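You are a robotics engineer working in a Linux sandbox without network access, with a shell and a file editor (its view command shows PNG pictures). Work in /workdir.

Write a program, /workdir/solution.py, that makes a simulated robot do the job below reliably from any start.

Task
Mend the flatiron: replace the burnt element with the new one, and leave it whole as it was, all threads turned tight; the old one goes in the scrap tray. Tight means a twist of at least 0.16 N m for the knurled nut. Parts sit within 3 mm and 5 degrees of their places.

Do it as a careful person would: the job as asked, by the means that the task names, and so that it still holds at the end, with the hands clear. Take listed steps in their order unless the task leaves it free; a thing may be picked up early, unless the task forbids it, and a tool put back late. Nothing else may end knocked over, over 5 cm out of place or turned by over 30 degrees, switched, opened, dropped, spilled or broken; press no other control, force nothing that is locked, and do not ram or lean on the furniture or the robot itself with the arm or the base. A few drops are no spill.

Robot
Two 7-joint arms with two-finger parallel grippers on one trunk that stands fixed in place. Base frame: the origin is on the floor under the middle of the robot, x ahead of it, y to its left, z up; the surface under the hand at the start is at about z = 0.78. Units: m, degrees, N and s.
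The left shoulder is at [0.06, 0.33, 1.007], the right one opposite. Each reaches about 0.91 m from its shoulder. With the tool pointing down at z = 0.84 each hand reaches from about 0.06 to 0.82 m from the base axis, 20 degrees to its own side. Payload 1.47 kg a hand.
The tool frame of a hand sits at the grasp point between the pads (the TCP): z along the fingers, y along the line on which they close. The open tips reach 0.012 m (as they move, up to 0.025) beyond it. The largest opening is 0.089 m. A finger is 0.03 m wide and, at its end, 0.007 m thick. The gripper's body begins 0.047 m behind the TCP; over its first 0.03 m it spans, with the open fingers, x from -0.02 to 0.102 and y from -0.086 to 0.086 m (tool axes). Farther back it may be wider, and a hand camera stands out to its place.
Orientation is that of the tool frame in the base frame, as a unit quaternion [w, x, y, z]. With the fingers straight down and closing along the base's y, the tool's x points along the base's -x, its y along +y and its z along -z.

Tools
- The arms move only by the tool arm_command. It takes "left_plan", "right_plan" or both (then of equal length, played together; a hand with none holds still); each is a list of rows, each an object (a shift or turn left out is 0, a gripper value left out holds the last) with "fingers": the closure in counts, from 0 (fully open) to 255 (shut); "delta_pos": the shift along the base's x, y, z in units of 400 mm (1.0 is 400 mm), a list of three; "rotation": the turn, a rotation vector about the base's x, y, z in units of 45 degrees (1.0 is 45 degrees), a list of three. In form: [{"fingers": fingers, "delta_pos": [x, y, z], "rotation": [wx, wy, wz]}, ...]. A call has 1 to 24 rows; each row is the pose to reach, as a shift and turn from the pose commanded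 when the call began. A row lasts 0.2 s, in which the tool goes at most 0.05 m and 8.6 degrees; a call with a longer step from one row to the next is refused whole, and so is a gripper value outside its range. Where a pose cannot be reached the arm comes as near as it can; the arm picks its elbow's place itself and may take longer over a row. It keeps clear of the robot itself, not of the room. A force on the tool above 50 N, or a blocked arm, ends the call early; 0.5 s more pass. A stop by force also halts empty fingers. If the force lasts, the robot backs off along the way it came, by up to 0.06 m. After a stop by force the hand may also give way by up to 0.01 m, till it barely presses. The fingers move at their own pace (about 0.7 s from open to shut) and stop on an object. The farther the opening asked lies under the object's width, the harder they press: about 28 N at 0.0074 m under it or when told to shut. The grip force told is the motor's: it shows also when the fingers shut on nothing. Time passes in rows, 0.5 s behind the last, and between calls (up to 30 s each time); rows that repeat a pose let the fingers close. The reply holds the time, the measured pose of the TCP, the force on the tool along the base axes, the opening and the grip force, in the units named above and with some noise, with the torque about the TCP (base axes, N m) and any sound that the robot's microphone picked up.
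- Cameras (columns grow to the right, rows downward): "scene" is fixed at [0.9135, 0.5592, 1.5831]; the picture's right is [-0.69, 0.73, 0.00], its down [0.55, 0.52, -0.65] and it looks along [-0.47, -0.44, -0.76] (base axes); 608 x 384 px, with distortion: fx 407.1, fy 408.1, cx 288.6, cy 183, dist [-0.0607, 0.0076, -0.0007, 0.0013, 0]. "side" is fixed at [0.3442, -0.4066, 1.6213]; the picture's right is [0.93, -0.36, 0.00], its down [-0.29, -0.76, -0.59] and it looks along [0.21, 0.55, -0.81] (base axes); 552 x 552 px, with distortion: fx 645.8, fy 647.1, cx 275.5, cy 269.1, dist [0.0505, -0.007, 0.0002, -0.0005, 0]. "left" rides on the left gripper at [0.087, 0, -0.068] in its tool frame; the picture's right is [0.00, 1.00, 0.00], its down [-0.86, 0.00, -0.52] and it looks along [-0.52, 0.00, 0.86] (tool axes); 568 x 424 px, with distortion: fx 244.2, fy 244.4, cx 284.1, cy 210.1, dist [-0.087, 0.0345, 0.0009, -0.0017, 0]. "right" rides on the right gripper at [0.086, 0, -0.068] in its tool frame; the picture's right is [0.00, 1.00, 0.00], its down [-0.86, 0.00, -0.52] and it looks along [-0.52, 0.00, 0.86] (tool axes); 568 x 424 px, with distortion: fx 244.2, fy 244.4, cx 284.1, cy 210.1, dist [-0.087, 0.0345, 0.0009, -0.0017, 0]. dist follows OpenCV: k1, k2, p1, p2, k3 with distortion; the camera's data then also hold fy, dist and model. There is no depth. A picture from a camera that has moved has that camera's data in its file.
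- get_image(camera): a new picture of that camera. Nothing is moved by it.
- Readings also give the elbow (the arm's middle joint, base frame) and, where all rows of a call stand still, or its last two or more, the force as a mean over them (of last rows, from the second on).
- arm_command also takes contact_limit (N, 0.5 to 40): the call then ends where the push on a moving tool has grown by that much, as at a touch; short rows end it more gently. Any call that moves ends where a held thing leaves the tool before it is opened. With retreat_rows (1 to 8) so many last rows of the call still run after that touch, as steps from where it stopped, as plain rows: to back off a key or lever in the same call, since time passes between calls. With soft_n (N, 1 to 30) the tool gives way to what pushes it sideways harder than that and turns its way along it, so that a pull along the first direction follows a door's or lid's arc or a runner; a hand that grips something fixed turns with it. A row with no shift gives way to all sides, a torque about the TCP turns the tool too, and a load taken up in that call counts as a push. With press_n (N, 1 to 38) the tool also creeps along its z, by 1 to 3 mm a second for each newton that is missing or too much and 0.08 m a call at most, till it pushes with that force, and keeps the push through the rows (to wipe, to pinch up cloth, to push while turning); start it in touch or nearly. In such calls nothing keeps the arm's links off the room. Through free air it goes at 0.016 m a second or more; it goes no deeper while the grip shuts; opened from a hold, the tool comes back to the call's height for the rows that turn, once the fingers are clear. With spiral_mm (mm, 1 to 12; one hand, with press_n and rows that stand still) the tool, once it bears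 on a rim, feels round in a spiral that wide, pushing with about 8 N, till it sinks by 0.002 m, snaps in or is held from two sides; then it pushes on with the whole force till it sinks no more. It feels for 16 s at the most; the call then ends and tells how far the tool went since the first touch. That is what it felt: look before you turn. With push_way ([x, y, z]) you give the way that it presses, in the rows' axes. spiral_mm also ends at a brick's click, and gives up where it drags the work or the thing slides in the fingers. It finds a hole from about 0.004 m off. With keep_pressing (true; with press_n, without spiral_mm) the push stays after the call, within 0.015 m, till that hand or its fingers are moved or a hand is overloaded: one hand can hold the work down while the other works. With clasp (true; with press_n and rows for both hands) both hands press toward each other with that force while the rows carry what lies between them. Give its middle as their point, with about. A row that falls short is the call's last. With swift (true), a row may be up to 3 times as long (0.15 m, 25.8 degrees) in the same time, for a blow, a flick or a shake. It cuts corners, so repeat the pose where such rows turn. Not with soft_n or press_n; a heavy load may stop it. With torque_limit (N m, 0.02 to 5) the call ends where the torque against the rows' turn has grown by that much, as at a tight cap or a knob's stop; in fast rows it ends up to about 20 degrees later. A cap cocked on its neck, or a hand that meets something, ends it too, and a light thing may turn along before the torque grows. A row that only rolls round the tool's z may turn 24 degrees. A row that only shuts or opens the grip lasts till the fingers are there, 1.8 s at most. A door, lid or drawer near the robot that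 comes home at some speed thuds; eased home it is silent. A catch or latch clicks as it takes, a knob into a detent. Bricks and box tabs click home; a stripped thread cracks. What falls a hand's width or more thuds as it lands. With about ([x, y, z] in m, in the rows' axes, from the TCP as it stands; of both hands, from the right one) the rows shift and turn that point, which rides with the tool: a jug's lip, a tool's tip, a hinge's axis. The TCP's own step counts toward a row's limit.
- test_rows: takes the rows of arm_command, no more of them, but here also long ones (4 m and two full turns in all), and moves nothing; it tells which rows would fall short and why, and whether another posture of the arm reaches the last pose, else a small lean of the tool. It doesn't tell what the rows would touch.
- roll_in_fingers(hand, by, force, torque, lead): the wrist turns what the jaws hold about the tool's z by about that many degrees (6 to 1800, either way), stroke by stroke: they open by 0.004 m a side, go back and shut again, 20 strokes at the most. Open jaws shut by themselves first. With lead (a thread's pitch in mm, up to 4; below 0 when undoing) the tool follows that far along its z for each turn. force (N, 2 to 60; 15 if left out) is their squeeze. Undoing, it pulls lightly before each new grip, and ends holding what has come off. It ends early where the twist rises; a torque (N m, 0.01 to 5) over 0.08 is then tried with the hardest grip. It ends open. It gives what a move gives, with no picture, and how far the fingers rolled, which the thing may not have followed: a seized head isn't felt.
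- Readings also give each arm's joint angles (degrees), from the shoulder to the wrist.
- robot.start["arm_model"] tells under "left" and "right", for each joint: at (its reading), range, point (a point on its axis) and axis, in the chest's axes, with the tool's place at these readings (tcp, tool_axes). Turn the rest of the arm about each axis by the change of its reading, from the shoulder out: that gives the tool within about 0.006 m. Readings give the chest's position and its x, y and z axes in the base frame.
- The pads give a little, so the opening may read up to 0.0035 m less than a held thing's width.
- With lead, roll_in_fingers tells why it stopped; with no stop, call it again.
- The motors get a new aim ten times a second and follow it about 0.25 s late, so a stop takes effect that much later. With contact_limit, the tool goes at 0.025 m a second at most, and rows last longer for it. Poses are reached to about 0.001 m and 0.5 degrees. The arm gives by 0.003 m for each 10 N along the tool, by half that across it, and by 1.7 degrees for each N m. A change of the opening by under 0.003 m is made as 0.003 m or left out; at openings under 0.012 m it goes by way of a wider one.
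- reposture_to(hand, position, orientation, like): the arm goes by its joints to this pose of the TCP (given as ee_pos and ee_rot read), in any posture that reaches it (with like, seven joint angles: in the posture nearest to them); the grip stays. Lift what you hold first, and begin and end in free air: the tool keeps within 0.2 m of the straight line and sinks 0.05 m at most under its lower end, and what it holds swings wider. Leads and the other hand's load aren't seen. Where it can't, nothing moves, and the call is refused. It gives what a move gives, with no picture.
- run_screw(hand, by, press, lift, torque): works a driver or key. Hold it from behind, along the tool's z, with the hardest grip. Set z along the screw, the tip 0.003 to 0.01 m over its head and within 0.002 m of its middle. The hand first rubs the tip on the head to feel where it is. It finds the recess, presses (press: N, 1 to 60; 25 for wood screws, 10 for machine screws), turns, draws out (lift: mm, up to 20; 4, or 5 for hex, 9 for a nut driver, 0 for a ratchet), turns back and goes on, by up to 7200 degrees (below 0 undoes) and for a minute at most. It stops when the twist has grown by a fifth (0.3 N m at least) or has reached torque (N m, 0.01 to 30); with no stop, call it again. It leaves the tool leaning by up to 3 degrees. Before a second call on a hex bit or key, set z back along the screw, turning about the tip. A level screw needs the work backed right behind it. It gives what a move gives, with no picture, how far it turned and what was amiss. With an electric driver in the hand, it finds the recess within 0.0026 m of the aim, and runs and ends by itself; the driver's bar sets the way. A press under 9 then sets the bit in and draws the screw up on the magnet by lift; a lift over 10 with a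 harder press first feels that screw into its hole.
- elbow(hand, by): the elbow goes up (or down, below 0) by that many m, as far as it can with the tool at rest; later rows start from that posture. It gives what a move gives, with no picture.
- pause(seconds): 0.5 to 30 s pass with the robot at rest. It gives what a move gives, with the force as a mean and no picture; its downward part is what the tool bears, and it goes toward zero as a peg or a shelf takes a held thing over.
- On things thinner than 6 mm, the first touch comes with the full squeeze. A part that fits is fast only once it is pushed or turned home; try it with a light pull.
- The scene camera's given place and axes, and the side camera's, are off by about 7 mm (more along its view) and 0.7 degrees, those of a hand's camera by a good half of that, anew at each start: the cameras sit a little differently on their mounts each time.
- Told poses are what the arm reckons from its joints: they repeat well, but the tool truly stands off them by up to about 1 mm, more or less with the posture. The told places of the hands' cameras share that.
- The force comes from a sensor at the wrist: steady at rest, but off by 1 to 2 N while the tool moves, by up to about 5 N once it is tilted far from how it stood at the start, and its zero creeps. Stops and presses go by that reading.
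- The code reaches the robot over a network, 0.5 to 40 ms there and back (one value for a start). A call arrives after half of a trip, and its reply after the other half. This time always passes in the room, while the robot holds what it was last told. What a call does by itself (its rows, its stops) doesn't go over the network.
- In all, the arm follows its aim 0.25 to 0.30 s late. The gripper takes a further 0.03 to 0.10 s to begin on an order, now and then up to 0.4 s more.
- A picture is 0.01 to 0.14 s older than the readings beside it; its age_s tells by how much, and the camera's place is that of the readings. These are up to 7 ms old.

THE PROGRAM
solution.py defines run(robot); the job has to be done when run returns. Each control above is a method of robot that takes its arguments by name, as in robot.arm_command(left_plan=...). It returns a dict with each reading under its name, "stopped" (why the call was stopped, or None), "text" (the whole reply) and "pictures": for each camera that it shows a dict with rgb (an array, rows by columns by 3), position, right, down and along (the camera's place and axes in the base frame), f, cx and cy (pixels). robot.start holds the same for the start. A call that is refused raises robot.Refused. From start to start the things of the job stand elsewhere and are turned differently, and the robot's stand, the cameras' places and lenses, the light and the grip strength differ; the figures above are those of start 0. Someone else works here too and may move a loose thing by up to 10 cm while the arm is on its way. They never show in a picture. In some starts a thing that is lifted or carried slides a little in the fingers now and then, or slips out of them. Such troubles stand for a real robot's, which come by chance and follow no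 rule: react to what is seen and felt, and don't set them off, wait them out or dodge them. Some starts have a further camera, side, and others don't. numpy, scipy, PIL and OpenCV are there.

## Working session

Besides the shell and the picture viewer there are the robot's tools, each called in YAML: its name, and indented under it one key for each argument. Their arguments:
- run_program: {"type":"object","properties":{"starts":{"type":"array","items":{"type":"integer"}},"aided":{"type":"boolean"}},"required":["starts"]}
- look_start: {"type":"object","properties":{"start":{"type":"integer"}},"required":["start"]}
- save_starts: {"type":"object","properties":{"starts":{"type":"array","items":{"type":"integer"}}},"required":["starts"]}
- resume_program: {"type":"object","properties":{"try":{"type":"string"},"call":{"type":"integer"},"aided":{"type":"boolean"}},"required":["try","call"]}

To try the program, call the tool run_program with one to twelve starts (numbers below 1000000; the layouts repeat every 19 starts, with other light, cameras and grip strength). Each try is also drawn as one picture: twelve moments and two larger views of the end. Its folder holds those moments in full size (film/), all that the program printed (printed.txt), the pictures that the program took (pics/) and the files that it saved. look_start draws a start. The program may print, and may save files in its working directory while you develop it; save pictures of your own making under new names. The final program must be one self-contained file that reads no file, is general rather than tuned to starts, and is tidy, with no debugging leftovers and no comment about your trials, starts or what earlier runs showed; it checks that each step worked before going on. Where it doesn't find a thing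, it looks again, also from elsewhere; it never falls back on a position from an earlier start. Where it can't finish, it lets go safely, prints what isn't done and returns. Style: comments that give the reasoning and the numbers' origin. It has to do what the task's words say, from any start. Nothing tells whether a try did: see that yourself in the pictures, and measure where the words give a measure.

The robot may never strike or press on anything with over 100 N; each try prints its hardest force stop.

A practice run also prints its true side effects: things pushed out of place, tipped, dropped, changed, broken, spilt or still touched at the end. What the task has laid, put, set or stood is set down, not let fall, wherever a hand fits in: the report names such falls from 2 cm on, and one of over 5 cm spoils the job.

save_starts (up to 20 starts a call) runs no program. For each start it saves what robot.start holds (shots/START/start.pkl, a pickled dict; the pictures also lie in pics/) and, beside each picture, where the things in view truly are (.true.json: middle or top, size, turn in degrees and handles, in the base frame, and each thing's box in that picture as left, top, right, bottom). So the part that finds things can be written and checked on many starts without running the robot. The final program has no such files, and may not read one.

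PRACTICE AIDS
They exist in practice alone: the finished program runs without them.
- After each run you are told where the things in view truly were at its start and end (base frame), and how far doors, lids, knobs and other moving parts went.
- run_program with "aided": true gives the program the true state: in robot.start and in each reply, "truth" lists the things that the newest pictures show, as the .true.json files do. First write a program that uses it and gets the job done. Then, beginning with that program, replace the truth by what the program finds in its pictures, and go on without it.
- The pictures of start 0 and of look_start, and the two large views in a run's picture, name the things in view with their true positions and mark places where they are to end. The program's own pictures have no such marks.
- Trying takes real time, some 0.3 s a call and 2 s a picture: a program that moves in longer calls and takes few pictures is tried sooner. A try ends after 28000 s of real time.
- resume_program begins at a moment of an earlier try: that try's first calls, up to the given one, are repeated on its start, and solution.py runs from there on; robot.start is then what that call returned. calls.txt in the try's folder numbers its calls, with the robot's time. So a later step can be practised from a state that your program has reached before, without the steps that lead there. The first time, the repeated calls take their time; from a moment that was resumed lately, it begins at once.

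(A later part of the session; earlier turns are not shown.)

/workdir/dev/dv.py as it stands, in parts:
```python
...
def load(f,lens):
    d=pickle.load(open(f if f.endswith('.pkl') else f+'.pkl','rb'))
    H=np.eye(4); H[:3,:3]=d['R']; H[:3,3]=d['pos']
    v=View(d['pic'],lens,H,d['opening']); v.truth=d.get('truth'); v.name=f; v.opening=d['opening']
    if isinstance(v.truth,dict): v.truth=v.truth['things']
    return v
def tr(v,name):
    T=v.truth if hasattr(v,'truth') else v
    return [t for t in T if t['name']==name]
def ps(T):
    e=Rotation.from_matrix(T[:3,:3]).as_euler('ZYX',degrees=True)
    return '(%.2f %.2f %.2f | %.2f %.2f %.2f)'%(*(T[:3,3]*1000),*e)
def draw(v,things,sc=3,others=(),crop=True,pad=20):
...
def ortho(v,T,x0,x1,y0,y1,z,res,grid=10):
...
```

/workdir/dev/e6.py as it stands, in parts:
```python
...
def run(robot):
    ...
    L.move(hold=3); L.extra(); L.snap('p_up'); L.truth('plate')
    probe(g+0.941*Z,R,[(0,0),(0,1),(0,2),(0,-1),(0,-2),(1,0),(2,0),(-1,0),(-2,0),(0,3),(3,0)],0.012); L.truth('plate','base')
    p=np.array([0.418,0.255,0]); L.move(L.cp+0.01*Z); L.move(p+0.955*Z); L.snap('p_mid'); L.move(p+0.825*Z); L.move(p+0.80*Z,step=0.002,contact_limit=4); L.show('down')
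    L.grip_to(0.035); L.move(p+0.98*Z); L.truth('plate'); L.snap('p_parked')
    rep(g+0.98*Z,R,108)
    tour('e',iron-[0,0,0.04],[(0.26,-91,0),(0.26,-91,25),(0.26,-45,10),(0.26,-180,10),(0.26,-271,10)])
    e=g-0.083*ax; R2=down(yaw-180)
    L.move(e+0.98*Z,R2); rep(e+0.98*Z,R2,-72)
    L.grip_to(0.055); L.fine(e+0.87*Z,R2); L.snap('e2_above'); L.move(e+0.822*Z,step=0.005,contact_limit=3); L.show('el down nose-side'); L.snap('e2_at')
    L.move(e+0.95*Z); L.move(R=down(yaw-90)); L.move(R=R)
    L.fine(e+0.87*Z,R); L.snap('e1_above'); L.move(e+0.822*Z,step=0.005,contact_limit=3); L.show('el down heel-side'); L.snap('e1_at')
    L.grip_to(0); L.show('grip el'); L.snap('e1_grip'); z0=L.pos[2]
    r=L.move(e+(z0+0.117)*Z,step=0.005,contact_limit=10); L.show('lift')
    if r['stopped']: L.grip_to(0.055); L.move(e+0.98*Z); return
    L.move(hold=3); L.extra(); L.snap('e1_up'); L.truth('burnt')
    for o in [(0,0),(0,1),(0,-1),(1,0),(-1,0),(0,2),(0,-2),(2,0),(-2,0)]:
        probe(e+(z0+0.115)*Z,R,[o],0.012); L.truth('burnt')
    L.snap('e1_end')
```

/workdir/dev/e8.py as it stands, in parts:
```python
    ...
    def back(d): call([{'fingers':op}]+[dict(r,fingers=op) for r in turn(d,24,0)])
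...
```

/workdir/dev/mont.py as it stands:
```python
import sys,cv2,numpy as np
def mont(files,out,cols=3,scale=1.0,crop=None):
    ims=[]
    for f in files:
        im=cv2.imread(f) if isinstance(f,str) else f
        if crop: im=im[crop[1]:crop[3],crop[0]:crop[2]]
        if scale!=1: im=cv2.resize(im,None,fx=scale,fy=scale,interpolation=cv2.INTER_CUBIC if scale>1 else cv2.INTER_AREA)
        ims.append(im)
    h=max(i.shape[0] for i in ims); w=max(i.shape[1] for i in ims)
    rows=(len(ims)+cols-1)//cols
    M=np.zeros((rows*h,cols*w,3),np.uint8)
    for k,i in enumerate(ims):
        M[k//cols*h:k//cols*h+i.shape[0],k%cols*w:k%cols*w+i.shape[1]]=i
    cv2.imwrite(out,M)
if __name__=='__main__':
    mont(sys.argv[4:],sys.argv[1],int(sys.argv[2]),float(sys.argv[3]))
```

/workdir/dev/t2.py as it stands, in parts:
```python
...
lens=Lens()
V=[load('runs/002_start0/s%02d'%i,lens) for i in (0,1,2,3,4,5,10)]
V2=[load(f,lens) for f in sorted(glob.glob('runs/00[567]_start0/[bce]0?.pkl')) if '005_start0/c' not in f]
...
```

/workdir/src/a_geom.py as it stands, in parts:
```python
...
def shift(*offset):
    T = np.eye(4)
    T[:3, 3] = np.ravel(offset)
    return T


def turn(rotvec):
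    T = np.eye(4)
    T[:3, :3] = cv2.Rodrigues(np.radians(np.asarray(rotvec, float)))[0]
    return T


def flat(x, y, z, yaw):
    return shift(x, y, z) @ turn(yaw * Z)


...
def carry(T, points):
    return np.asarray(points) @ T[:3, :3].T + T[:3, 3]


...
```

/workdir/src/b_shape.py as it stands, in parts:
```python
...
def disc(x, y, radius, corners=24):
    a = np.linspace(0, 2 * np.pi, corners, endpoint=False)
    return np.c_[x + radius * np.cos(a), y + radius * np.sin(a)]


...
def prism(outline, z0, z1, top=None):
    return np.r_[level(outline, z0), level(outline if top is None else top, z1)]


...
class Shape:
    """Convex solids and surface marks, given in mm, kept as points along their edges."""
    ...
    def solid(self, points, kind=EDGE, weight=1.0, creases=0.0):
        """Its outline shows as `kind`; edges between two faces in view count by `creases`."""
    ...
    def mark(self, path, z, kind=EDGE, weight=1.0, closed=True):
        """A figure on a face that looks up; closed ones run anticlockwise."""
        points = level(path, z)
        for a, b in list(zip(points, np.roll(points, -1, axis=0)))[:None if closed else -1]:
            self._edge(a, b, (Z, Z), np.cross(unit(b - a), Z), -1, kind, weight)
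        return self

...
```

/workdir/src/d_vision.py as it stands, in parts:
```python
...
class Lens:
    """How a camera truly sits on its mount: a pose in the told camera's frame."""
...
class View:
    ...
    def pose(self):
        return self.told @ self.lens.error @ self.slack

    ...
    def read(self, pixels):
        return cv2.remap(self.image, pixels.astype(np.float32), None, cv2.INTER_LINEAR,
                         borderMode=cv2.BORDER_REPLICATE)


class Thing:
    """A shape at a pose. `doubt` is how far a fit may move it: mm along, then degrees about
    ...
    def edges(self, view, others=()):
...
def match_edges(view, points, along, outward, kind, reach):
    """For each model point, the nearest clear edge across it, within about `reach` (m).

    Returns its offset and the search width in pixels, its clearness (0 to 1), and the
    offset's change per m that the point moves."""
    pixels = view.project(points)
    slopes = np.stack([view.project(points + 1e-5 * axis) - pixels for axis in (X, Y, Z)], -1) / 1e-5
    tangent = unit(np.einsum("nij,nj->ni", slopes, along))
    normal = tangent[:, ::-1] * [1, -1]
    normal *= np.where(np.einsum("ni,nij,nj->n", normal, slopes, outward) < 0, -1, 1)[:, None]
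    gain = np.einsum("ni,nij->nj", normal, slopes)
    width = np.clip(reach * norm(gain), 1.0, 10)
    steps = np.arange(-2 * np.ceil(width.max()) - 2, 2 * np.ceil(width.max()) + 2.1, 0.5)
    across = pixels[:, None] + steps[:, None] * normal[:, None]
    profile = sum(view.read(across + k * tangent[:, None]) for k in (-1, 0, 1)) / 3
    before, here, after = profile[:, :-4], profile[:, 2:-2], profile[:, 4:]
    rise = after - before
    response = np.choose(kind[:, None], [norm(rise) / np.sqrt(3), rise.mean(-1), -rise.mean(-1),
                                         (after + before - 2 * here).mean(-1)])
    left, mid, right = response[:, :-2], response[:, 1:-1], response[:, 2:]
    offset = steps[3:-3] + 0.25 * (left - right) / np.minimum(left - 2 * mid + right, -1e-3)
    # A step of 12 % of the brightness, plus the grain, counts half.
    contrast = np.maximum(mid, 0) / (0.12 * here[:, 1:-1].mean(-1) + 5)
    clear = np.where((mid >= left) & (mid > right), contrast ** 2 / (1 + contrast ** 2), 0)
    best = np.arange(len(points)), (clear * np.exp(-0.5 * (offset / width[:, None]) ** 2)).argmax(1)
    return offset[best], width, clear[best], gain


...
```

View /workdir/v/m1.png

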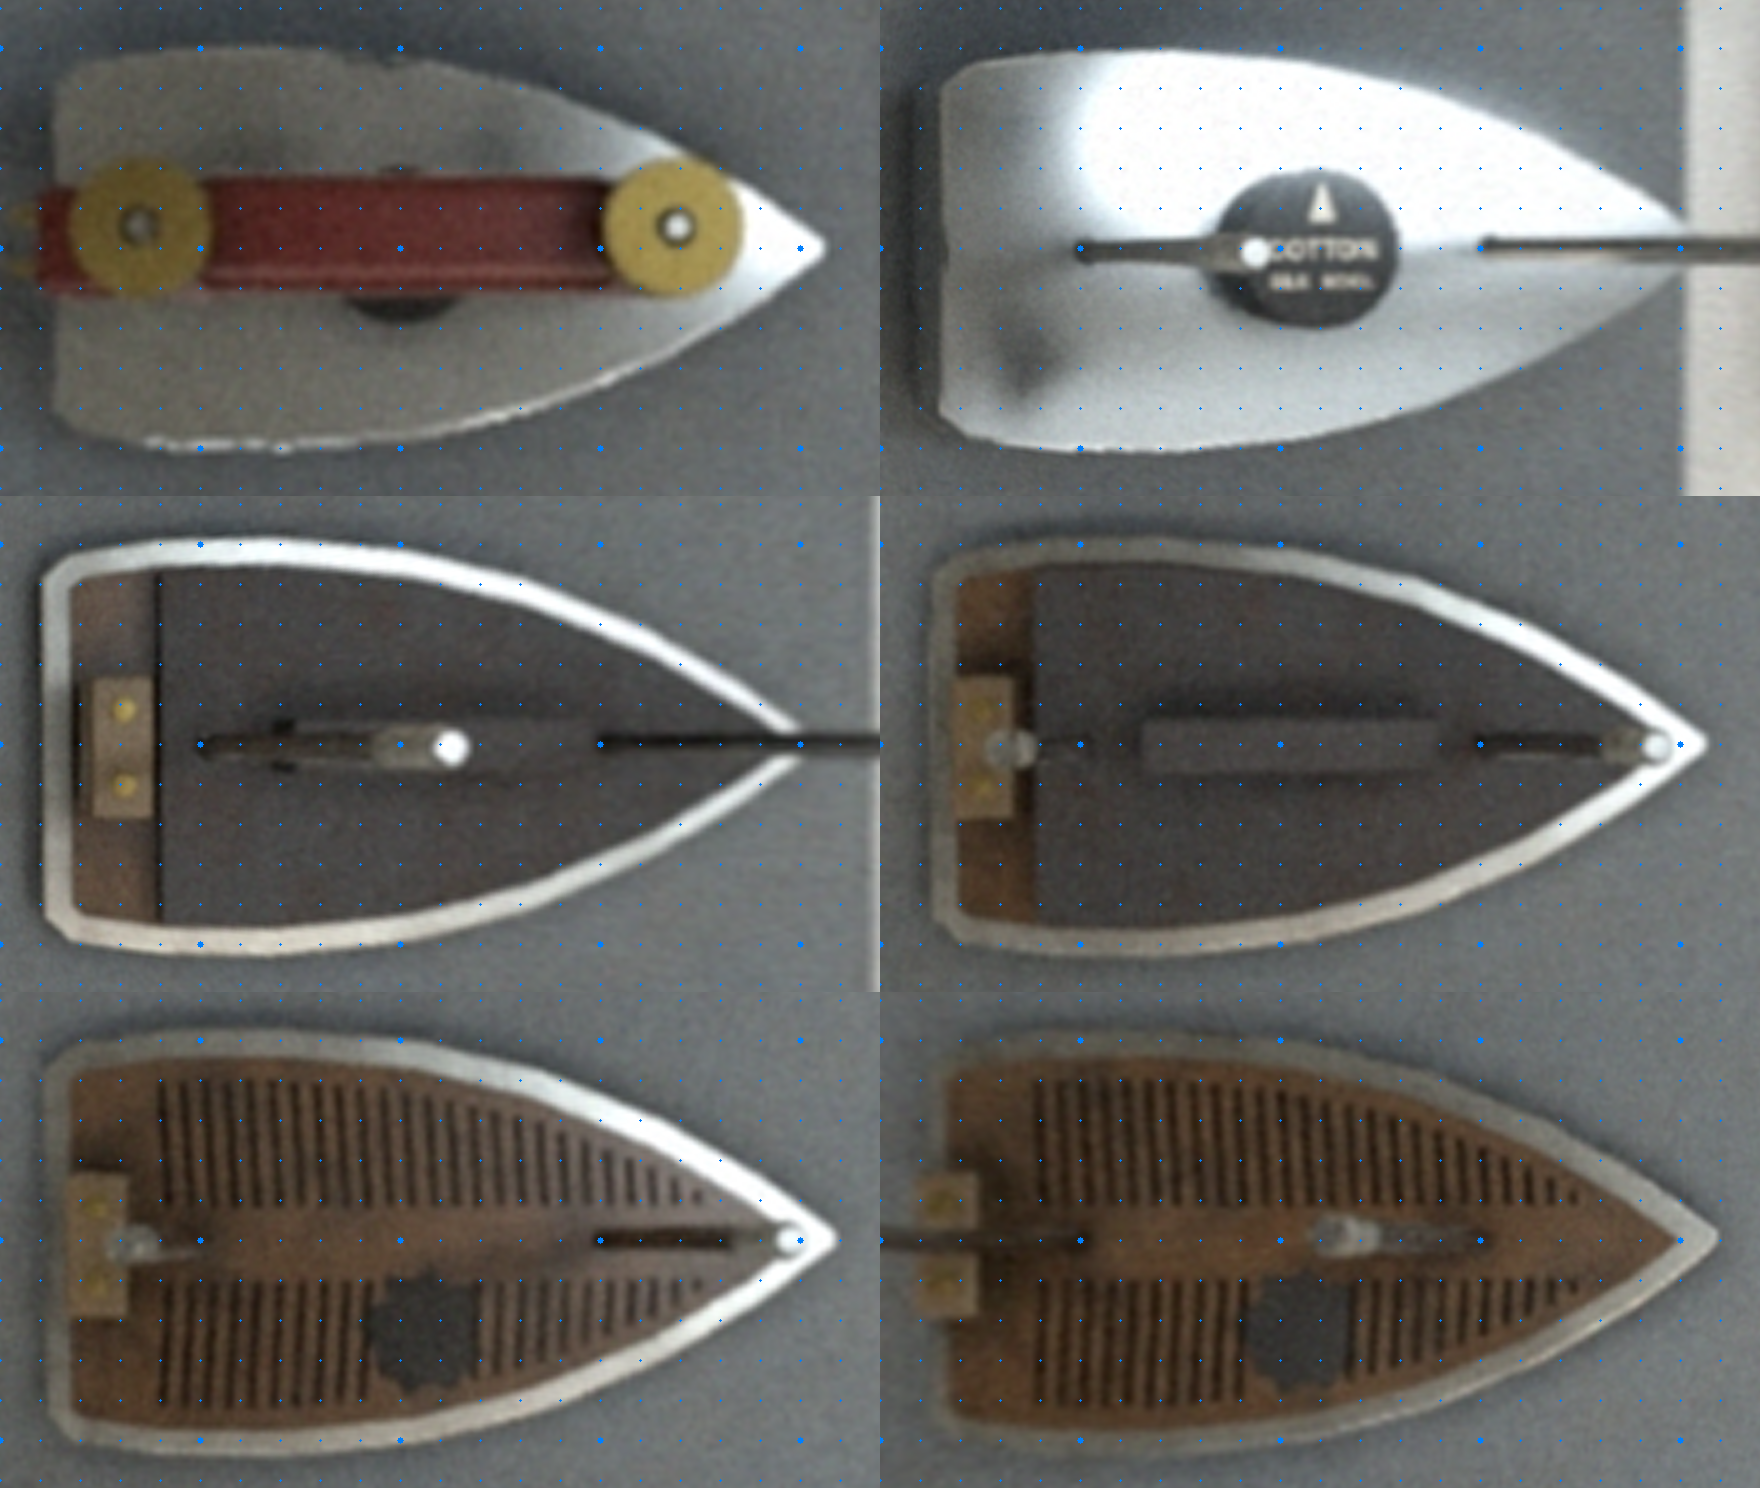

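```bash
cd /workdir; python3 - <<'E'
exec(open('/workdir/dev/dv.py').read())
ims=[]
for f,c in [('005_start0/h_up',(200,40,370,380)),('005_start0/d_above',(180,40,400,300)),('005_start0/n0_up',(220,130,340,320)),('007_start0/p_above',(150,0,420,330))]:
    im=cv2.imread(f'runs/{f}.png')[c[1]:c[3],c[0]:c[2]]; s=900/im.shape[0]; ims.append(cv2.resize(im,None,fx=s,fy=s,interpolation=cv2.INTER_CUBIC)[:899])
cv2.imwrite('v/m1.png',np.hstack(ims))
lens=Lens(); lens.error=pickle.load(open('v/lens0.pkl','rb'))
I=flat(.54017,.17946,.7827,-91.27)
def side(f,y,sg=1):
    v=load(f,lens); return ortho(v,I@turn(90*X),-100,120,-10,125,-y,0.25)
mont([side('runs/002_start0/s04',-12),side('runs/002_start0/s04',0),side('runs/006_start0/c04',0),side('runs/005_start0/b02',0)],'v/m2.png',2)
E
```

```text
(no output)
```

View /workdir/v/m1.png

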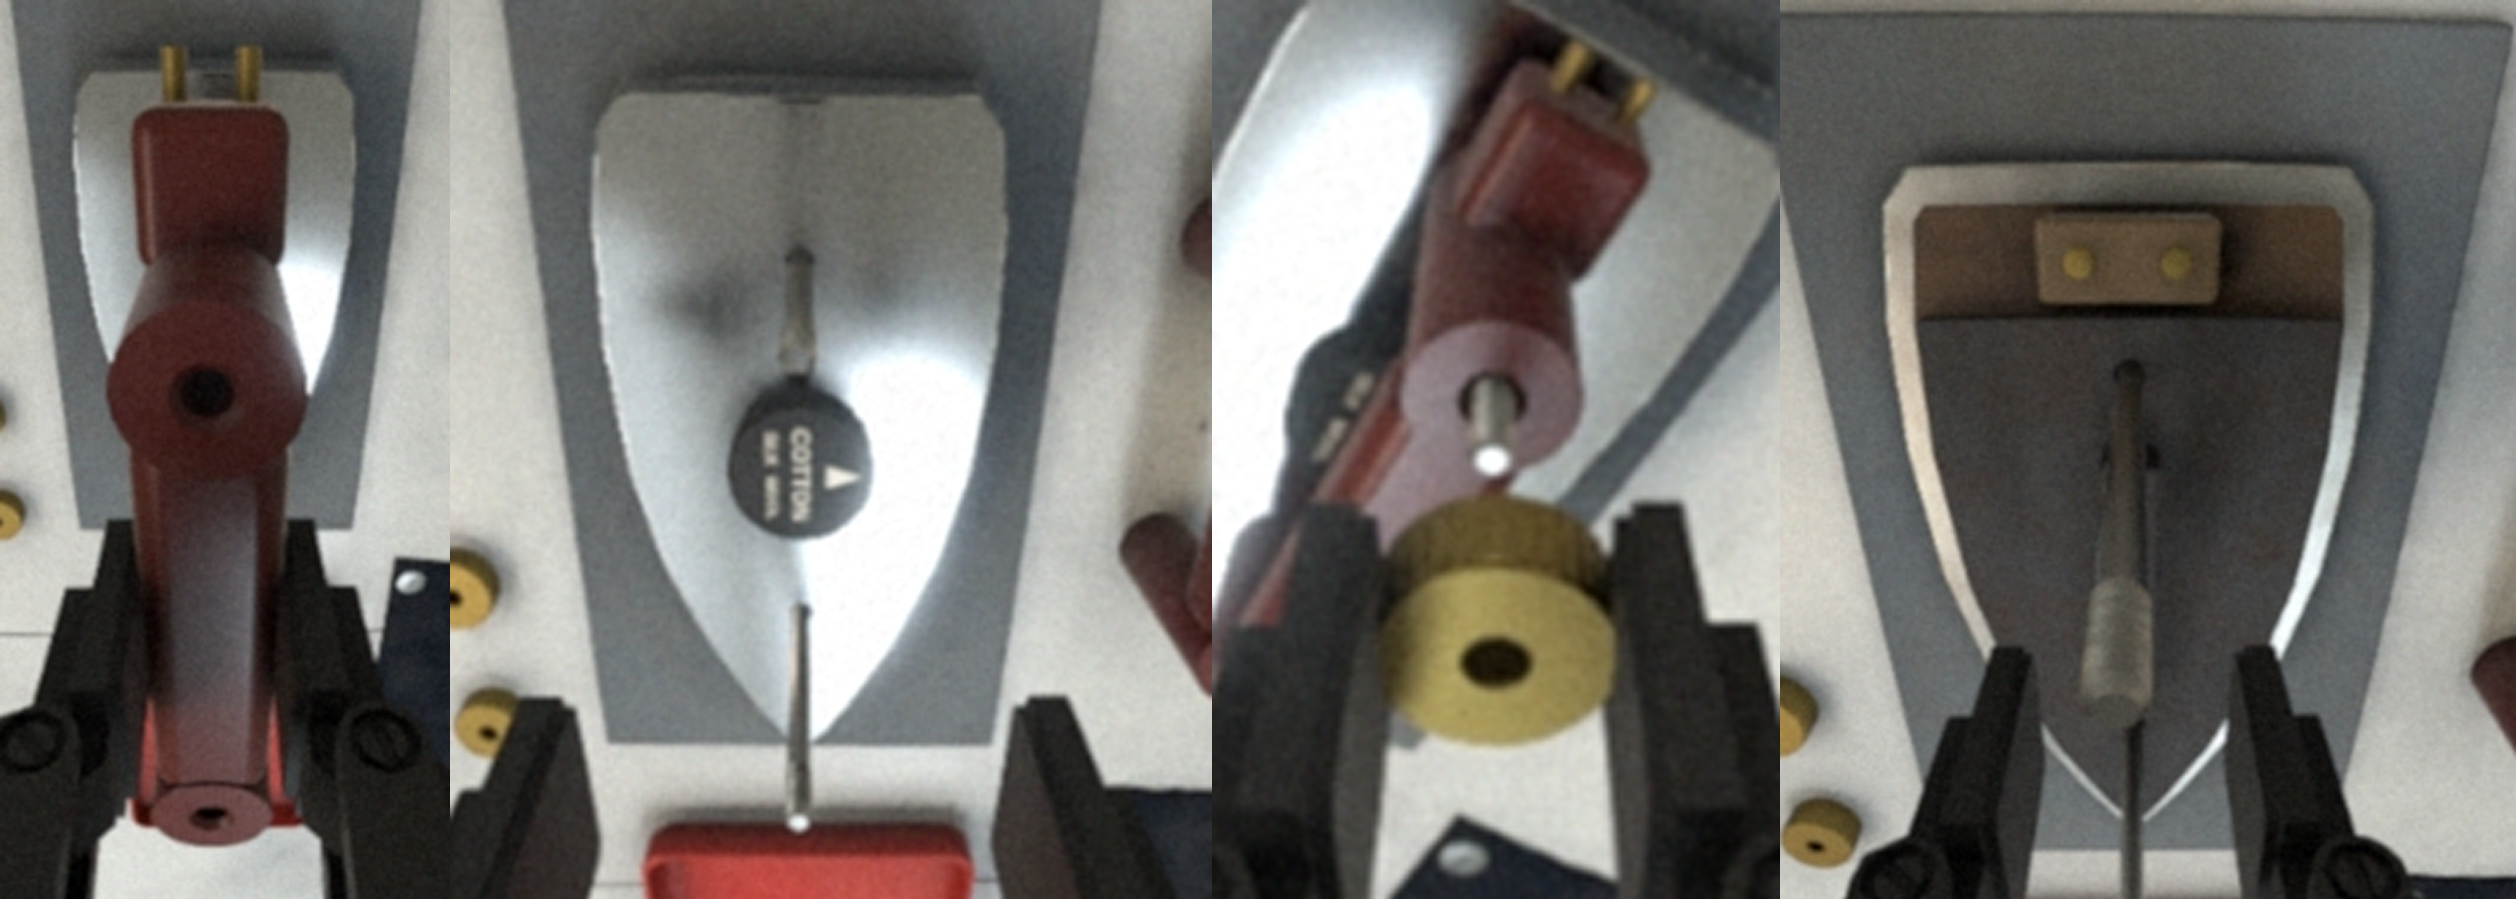

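View /workdir/v/m2.png

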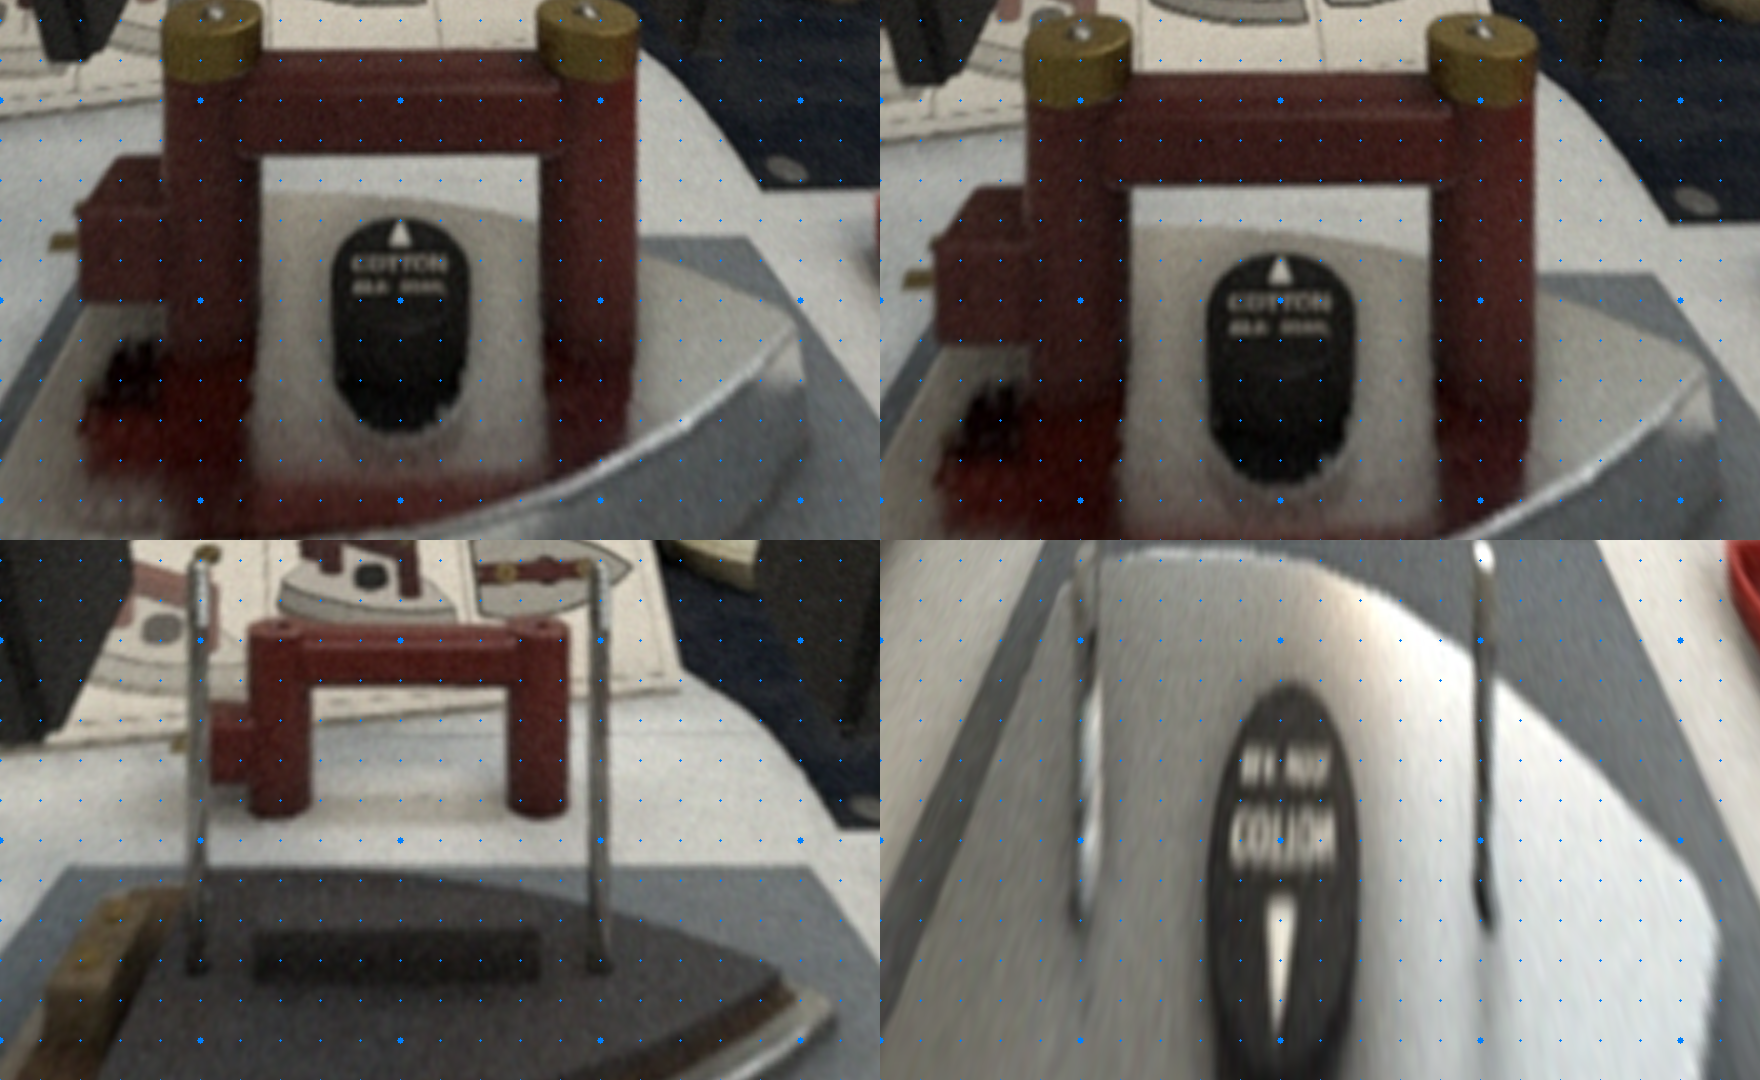

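```bash
cd /workdir; cat > dev/shapefit.py <<'E'
exec(open('/workdir/dev/dv.py').read())
from scipy.spatial import cKDTree
U=[0,0.03,0.12,0.24,0.36,0.48,0.60,0.72,0.86,1.0]
P0=dict(v0=.78,v1=.89,v2=.97,v3=1.0,v4=.99,v5=.935,v6=.81,v7=.63,v8=.35,v9=.03,
 b_h=-90,b_n=109,b_w=54,e_h=-82.5,e_n=100.5,e_w=47,p_h=-80,p_n=97.5,p_w=45,p_c=-61.5,h_h=-86,h_n=106,h_w=50.5,hb_h=-89.5,hb_n=108.5,hb_w=53.5,
 st_r=2.5,st_z=118,bl0=-81,bl1=-67,blw=17,blz=15,tx=-74,ty=9,tr=2.5,e_r=3,p_r=3.3,h_r=3.3,rib=35,ribw=6,ribz=20,p_z=6,dial=18,dial_x=0,
 post=13,bar0=52,bar1=68,barw=12,barc=2,pl0=-80,plw=12,plz0=15,plz1=37,pin0=-91,piny=6,pinz=26,pinr=2,ha_r=3.8,nut=13,nut_r=3.6,
 s0=-59.2,sp=5.55,s_sl=0.035,s_in=9,s_m=5.5)
def side(p,h,n,w): return np.c_[h+(n-h)*np.array(U),w*np.array([p['v%d'%i] for i in range(len(U))])]
def both(s): return np.r_[s*[1,-1],s[::-1]]
def build(k,p):
    if k=='base':
        S=Shape(k).solid(prism(both(side(p,p['b_h'],p['b_n'],p['b_w'])),0,8),creases=1)
        for x in (-50,50): S.solid(prism(disc(x,0,p['st_r'],12),8,p['st_z']))
    if k in('new','burnt'):
        s=side(p,p['e_h'],p['e_n'],p['e_w'])
        S=Shape(k).solid(prism(both(s),0,2.5)).solid(prism(box(p['bl0'],p['bl1'],-p['blw'],p['blw']),2.5,p['blz']),creases=1)
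        for x in (-50,50): S.mark(disc(x,0,p['e_r'],12),2.5,DARK,3)
        for y in (-1,1):
            S.mark(disc(p['tx'],y*p['ty'],p['tr'],8),p['blz']+.5)
            for i in range(25):
                x=p['s0']+p['sp']*i; w=np.interp(x,*s.T)-p['s_m']
                if k=='new' or y>0 or not -12<x<22:
                    S.mark([[x+p['s_sl']*(w-p['s_in'])*.5,y*p['s_in']],[x-p['s_sl']*(w-p['s_in'])*.5,y*w]],2.5,LINE,0.3,closed=False)
    if k=='plate':
        s=side(p,p['p_h'],p['p_n'],p['p_w']); s=np.r_[[[p['p_c'],np.interp(p['p_c'],*s.T)]],s[2:]]
        S=Shape(k).solid(prism(both(s),0,p['p_z'])).solid(prism(box(-p['rib'],p['rib'],-p['ribw'],p['ribw']),p['p_z'],p['ribz']),creases=1)
        for x in (-50,50): S.mark(disc(x,0,p['p_r'],12),p['p_z'],EDGE,2)
    if k=='hood':
        S=Shape(k).solid(prism(both(side(p,p['hb_h'],p['hb_n'],p['hb_w'])),0,26,both(side(p,p['h_h'],p['h_n'],p['h_w']))),creases=1)
        S.solid(prism(disc(p['dial_x'],0,p['dial']),26,40),DARK)
        for x in (-50,50): S.mark(disc(x,0,p['h_r'],12),26,EDGE,2)
    if k=='handle':
        S=Shape(k,3); c=p['barc']
        for x in (-50,50): S.solid(prism(disc(x,0,p['post']),0,70),creases=.5).mark(disc(x,0,p['ha_r'],12),70,DARK,2)
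        S.solid(np.r_[prism(box(-45,45,-p['barw'],p['barw']),p['bar0']+c,p['bar1']-c),prism(box(-45,45,c-p['barw'],p['barw']-c),p['bar0'],p['bar1'])])
        S.solid(prism(box(p['pl0'],-55,-p['plw'],p['plw']),p['plz0'],p['plz1']))
        for y in (-1,1): S.solid(prism(disc(y*p['piny'],p['pinz'],p['pinr'],8),p['pin0'],-78)[:,[2,0,1]])
    if k=='nut':
        S=Shape(k,2).solid(prism(disc(0,0,p['nut']),0,12),creases=1).mark(disc(0,0,p['nut_r'],12),12,DARK)
    return S
MAT=Shape('mat',8).solid(prism(box(-125,125,-75,75),0,4),DARK)
lens=Lens(); lens.error=pickle.load(open('v/lens0.pkl','rb'))
ZS=dict(base=0,burnt=8,plate=10.5,hood=8,handle=34)
M0=flat(.53995,.16946,.7787,-91.27)
inst=[]
def onmat(f,keys,extra=()):
    v=load('runs/'+f,lens); m=Thing(MAT,M0,(2,2,1.5,.1,.1,.5)); 
    if not extra: fit([m],[v],2*MM)
    I=m.pose@shift(-.01,0,.004); T=[]
    for k in keys:
        if k=='nuts': T+=[['nut',I@shift(x,0,.104),(1,1,.3,0,0,0)] for x in (-.05,.05)]
        else: T.append([k,I@shift(0,0,ZS[k]*MM),(.7,.7,.3,.1,.1,.4)])
    inst.append((v,T+[[k,v.hand@turn(180*Y)@G,d] for k,G,d in extra]))
for i in (0,1,2,3,4,5): onmat('002_start0/s%02d'%i,['base','hood','handle','nuts'])
for f in ['b00','b01','b02','d_above']: onmat('005_start0/'+f,['base','hood'])
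for i in range(6): onmat('006_start0/c%02d'%i,['base','burnt','plate'])
onmat('007_start0/p_above',['base','burnt','plate'])
for f in ['e00','e01','e02','e03','e04','e2_above','e1_above']: onmat('007_start0/'+f,['base','burnt'])
def held(f,k,G,d=(2,.5,1.5,.5,1,.5)):
    v=load('runs/'+f,lens); inst.append((v,[[k,v.hand@turn(180*Y)@G,d]]))
for f in ['005_start0/h_up','005_start0/h_mid','005_start0/h_grip']: held(f,'handle',shift(0,0,.817-.892))
for f in ['006_start0/d_up','006_start0/d_mid']: held(f,'hood',shift(0,0,.791-.846))
for f in ['007_start0/p_up','007_start0/p_mid','007_start0/p_grip']: held(f,'plate',shift(0,0,.7935-.829))
for f in ['005_start0/n0_up','005_start0/n1_up']: held(f,'nut',shift(0,0,-.0265),(2,.5,.7,.5,.5,0))
def table(f,k,T,d): inst.append((load('runs/'+f,lens),[[k,T,d]]))
for f in ['006_start0/c00','006_start0/c01','006_start0/c02','006_start0/c04','007_start0/p_above','005_start0/b01']:
    v=load('runs/'+f,lens); h=tr(v,'red flatiron handle')[0]; table(f,'handle',flat(*h['centre'][:2],.779,h['yaw'])@shift(.009,0,0),(2,2,.7,.2,.2,1))
if __name__=='__main__':
    p=dict(P0); keys=['base','new','burnt','plate','hood','handle','nut']
    if os.path.exists('v/params.pkl') and len(sys.argv)>1: p.update(pickle.load(open('v/params.pkl','rb')))
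    S={k:build(k,p) for k in keys}
    # new element: multi-view first
    VN=[load('runs/002_start0/s%02d'%i,lens) for i in (6,7,8,9)]
    best=None
    for a in (-8,0,8):
      for b in (0,8):
        t=Thing(S['new'],flat(.489,.404,.7995,176)@turn([a,b,0])@shift(-.009,0,-.008),(5,5,5,5,5,3)); fit([t],VN,5*MM,rounds=12)
        print(ps(t.pose),t.score)
        if best is None or t.score>best.score: best=t
    for v in VN: inst.append((v,[['new',best.pose,(.7,.7,.4,.2,.2,.2)]]))
    names=[n for n in p if n not in('v3','b_w0')]; sig=np.array([.03 if n[0]=='v' or n=='s_sl' else .1 if n=='sp' else 2 for n in names])
    prior=[[e[1].copy() for e in T] for v,T in inst]
    for it,reach in enumerate([2,1.5,1,1,.7,.5,.4,.4]):
        S={k:build(k,p) for k in keys}; D={}
        for k in keys:
            D[k]=np.zeros((len(S[k].samples),3,len(names)))
            for j,n in enumerate(names):
                q=dict(p); q[n]+=sig[j]*2e-3; s2=build(k,q).samples
                if len(s2)==len(S[k].samples) and np.array_equal(s2,S[k].samples): continue
                d,ix=cKDTree(s2[:,:3]).query(S[k].samples[:,:3]); D[k][:,:,j]=np.where((d<5e-5)[:,None],(s2[ix,:3]-S[k].samples[:,:3])/2e-3,0)
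        N=np.eye(len(names)); b=-np.array([p[n]-P0[n] for n in names])/sig; back=[]; sc={}
        for (v,T),pr in zip(inst,prior):
            th=[Thing(S[k],P_) for k,P_,d in T]
            for e,t,p0 in zip(T,th,pr):
                pts,al,ou,ki,w=t.edges(v,th)
                if len(pts)<5: continue
                off,win,cl,g=match_edges(v,pts,al,ou,ki,reach*MM*(2 if it==0 else 1))
                ix=cKDTree(S[e[0]].samples[:,:3]).query(carry(inv(t.pose),pts))[1]; R=t.pose[:3,:3]
                A=np.einsum('ni,nij->nj',g@R,D[e[0]][ix])*(it>0); scl=np.array(e[2])*[MM,MM,MM,*np.radians([1,1,1])]
                B=np.c_[g@R,np.cross(pts-t.pose[:3,3],g)@R]*scl
                dT=inv(p0)@t.pose; mv=np.r_[dT[:3,3],Rotation.from_matrix(dT[:3,:3]).as_rotvec()]/np.maximum(scl,1e-9)*(scl>0)
                tw=w*cl/(1+(off/(.7*win))**2)**2/win**2
                BB=np.eye(6)+B.T@(B*tw[:,None]); BA=B.T@(A*tw[:,None]); Bb=B.T@(off*tw)-mv
                N+=A.T@(A*tw[:,None])-BA.T@np.linalg.solve(BB,BA); b+=A.T@(off*tw)-BA.T@np.linalg.solve(BB,Bb)
                back.append((e,BB,BA,Bb,scl)); sc.setdefault(e[0],[]).append((w*cl*np.exp(-.5*off**2)).sum()/w.sum())
        st=np.linalg.solve(N,b)
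        for j,n in enumerate(names): p[n]+=st[j]*sig[j]
        for e,BB,BA,Bb,scl in back:
            s=np.linalg.solve(BB,Bb-BA@st)*scl; e[1]=e[1]@shift(s[:3])@turn(np.degrees(s[3:]))
        print(it,{k:round(np.mean(x),3) for k,x in sc.items()},flush=True)
    sd=np.sqrt(np.diag(np.linalg.inv(N)))*sig
    print(', '.join('%s=%.3f(%.2f)'%(n,p[n],s) for n,s in zip(names,sd)))
    pickle.dump(p,open('v/params.pkl','wb')); S={k:build(k,p) for k in keys}
    for i,((v,T),pr) in enumerate(zip(inst,prior)):
        th=[Thing(S[k],P_) for k,P_,d in T]; im=draw(v,th,4); s=min(600/im.shape[0],600/im.shape[1]); cv2.imwrite('v/i%02d.png'%i,cv2.resize(im,None,fx=s,fy=s,interpolation=cv2.INTER_AREA))
        print(i,v.name[5:],*[e[0]+str((inv(p0)@e[1])[:3,3].round(4)*1000) for e,p0 in zip(T,pr)])
E
time python3 dev/shapefit.py
```

```text
(499.67 402.12 788.31 | 176.14 3.12 -8.10) 0.3504444279446778
(499.57 401.28 792.39 | 175.81 7.32 4.21) 0.627986097452589
(499.70 401.38 789.69 | 175.87 2.78 0.35) 0.35604909802485873
(499.56 401.28 792.40 | 175.80 7.31 4.28) 0.6279671103562455
(499.48 401.45 790.35 | 175.69 2.75 7.70) 0.357878277062777
(499.56 401.27 792.40 | 175.79 7.30 4.32) 0.6281328967625442
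0 {'base': np.float64(0.433), 'hood': np.float64(0.432), 'handle': np.float64(0.435), 'nut': np.float64(0.432), 'burnt': np.float64(0.517), 'plate': np.float64(0.457), 'new': np.float64(0.598)}
1 {'base': np.float64(0.499), 'hood': np.float64(0.509), 'handle': np.float64(0.559), 'nut': np.float64(0.532), 'burnt': np.float64(0.584), 'plate': np.float64(0.506), 'new': np.float64(0.623)}
2 {'base': np.float64(0.54), 'hood': np.float64(0.614), 'handle': np.float64(0.649), 'nut': np.float64(0.624), 'burnt': np.float64(0.643), 'plate': np.float64(0.562), 'new': np.float64(0.667)}
3 {'base': np.float64(0.559), 'hood': np.float64(0.64), 'handle': np.float64(0.663), 'nut': np.float64(0.646), 'burnt': np.float64(0.661), 'plate': np.float64(0.582), 'new': np.float64(0.681)}
4 {'base': np.float64(0.573), 'hood': np.float64(0.65), 'handle': np.float64(0.668), 'nut': np.float64(0.654), 'burnt': np.float64(0.67), 'plate': np.float64(0.593), 'new': np.float64(0.687)}
5 {'base': np.float64(0.581), 'hood': np.float64(0.653), 'handle': np.float64(0.67), 'nut': np.float64(0.66), 'burnt': np.float64(0.676), 'plate': np.float64(0.599), 'new': np.float64(0.691)}
6 {'base': np.float64(0.585), 'hood': np.float64(0.654), 'handle': np.float64(0.671), 'nut': np.float64(0.664), 'burnt': np.float64(0.678), 'plate': np.float64(0.602), 'new': np.float64(0.692)}
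7 {'base': np.float64(0.588), 'hood': np.float64(0.654), 'handle': np.float64(0.672), 'nut': np.float64(0.667), 'burnt': np.float64(0.678), 'plate': np.float64(0.604), 'new': np.float64(0.693)}
v0=0.802(0.00), v1=0.914(0.00), v2=0.983(0.00), v4=0.978(0.00), v5=0.926(0.00), v6=0.818(0.00), v7=0.653(0.00), v8=0.390(0.00), v9=0.034(0.01), b_h=-89.321(0.13), b_n=110.240(0.39), b_w=53.954(0.09), e_h=-82.965(0.14), e_n=98.319(0.37), e_w=47.065(0.08), p_h=-82.701(0.90), p_n=96.983(0.44), p_w=45.607(0.15), p_c=-61.188(0.19), h_h=-85.929(0.17), h_n=107.199(0.42), h_w=50.551(0.09), hb_h=-89.748(0.18), hb_n=109.917(0.82), hb_w=52.550(0.20), st_r=2.520(0.03), st_z=119.112(0.29), bl0=-80.723(0.16), bl1=-66.107(0.15), blw=16.844(0.10), blz=16.092(0.18), tx=-73.850(0.22), ty=9.066(0.20), tr=3.198(0.15), e_r=2.967(0.09), p_r=2.501(0.16), h_r=3.029(0.15), rib=34.756(0.26), ribw=6.011(0.09), ribz=20.380(0.40), p_z=5.442(0.36), dial=18.863(0.08), dial_x=0.803(0.19), post=12.617(0.04), bar0=49.896(0.29), bar1=68.981(0.27), barw=11.256(0.07), barc=2.663(0.34), pl0=-80.311(0.14), plw=11.563(0.10), plz0=15.051(0.37), plz1=37.616(0.28), pin0=-89.700(0.16), piny=5.959(0.08), pinz=26.389(0.28), pinr=1.919(0.07), ha_r=3.425(0.08), nut=13.199(0.04), nut_r=3.876(0.10), s0=-59.073(0.15), sp=5.528(0.01), s_sl=0.059(0.00), s_in=9.005(2.00), s_m=5.495(2.00)
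0 002_start0/s00 base[ 0.1 -0.  -0. ] hood[-0.  -0.2  0.1] handle[-0.3 -0.1  0. ] nut[-0.2 -0.   0. ] nut[ 0.2 -0.1  0. ]
1 002_start0/s01 base[ 0.  -0.7 -0. ] hood[-0.5 -0.2  0. ] handle[ 0.2 -0.   0.1] nut[-0.3  0.2  0.1] nut[0.4 0.5 0.1]
2 002_start0/s02 base[ 0.1  0.2 -0. ] hood[ 0.1  0.4 -0.1] handle[ 0.2 -0.2 -0. ] nut[0.8 0.6 0. ] nut[1.6 0.4 0.2]
3 002_start0/s03 base[0.2 0.2 0. ] hood[ 0.2 -0.1 -0.1] handle[ 0.3 -0.1 -0. ] nut[ 1.  -0.   0.1] nut[ 2.2 -0.1  0.2]
4 002_start0/s04 base[-0.1 -0.5 -0.1] hood[-0.6 -0.5  0. ] handle[ 0.2 -0.9  0.3] nut[-0.5  0.4  0.1] nut[0.8 0.9 0.3]
5 002_start0/s05 base[0. 0. 0.] hood[-0.2  0.1  0. ] handle[0.  0.1 0. ] nut[-0.2  0.5  0. ] nut[0.7 0.1 0. ]
6 005_start0/b00 base[ 0.4 -0.6  0. ] hood[ 1.  -0.3 -0.1]
7 005_start0/b01 base[ 0.6  0.5 -0. ] hood[ 0.1 -0.1  0.2]
8 005_start0/b02 base[ 0.4 -0.4  0. ] hood[-0.1 -0.6  0.1]
9 005_start0/d_above base[-0.  -0.6  0. ] hood[ 0.6 -0.3 -0.1]
10 006_start0/c00 base[ 1.2 -0.3  0.1] burnt[-0.7 -0.4 -0.1] plate[ 0.6 -0.3 -0.1]
11 006_start0/c01 base[ 0.2 -0.4  0.1] burnt[ 0.4 -0.2 -0. ] plate[ 0.1 -0.2  0.1]
12 006_start0/c02 base[ 0.5 -0.2  0.1] burnt[ 1.   0.4 -0. ] plate[ 0.2 -0.3  0. ]
13 006_start0/c03 base[ 0.6 -0.7 -0.1] burnt[ 0.2  0.1 -0. ] plate[-0.  -0.2  0.1]
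14 006_start0/c04 base[0.4 0.2 0.2] burnt[ 0.3 -0.1 -0. ] plate[-0.1  0.3  0.1]
15 006_start0/c05 base[ 0.3 -0.6  0.1] burnt[ 0.3 -0.7  0. ] plate[0.1 0.2 0.1]
16 007_start0/p_above base[ 0.1 -0.3  0.2] burnt[ 0.9 -0.2  0.1] plate[ 0.  -0.2 -0.2]
17 007_start0/e00 base[ 1.2 -0.2  0. ] burnt[ 1.5 -0.7  0.1]
18 007_start0/e01 base[ 0.3 -0.3  0.1] burnt[ 0.4 -0.7  0. ]
19 007_start0/e02 base[ 0.5 -0.   0.1] burnt[ 0.8 -0.3  0. ]
20 007_start0/e03 base[ 0.5 -0.5  0. ] burnt[ 0.1 -0.9  0.1]
21 007_start0/e04 base[ 0.2 -0.2  0. ] burnt[-0.4 -0.5  0.1]
22 007_start0/e2_above base[ 0.2 -0.2  0. ] burnt[-0.2 -0.6  0.1]
23 007_start0/e1_above base[ 0.9 -0.3  0. ] burnt[ 1.4 -0.8  0.2]
24 005_start0/h_up handle[0.6 0.5 2.4]
25 005_start0/h_mid handle[0.3 0.5 1.9]
26 005_start0/h_grip handle[0.3 0.2 1.8]
27 006_start0/d_up hood[0.9 0.5 0.1]
28 006_start0/d_mid hood[ 0.7  0.7 -0.3]
29 007_start0/p_up plate[ 1.3  0.3 -0.4]
30 007_start0/p_mid plate[ 0.9  0.4 -0.4]
31 007_start0/p_grip plate[0.  0.6 0.1]
32 005_start0/n0_up nut[ 1.7  0.4 -0.5]
33 005_start0/n1_up nut[2.9 0.2 0.3]
34 006_start0/c00 handle[ 1.2  1.2 -0.3]
35 006_start0/c01 handle[ 1.7  0.7 -0.1]
36 006_start0/c02 handle[1.5 0.6 0.2]
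37 006_start0/c04 handle[0.1 1.3 0.2]
38 007_start0/p_above handle[1.6 0.4 0.5]
39 005_start0/b01 handle[1.9 2.6 1. ]
40 002_start0/s06 new[-0.1  0.3  0.2]
41 002_start0/s07 new[ 0.3 -0.1  0.1]
42 002_start0/s08 new[ 0.1 -0.5  0. ]
43 002_start0/s09 new[0.2 0.2 0.1]
real	1m20.010s
user	1m22.657s
sys	0m1.088s
```

```bash
cd /workdir; python3 dev/mont.py v/m1.png 4 0.8 v/i{01,03,06,10,16,21,24,27,29,32,37,41}.png
```

```text
(no output)
```

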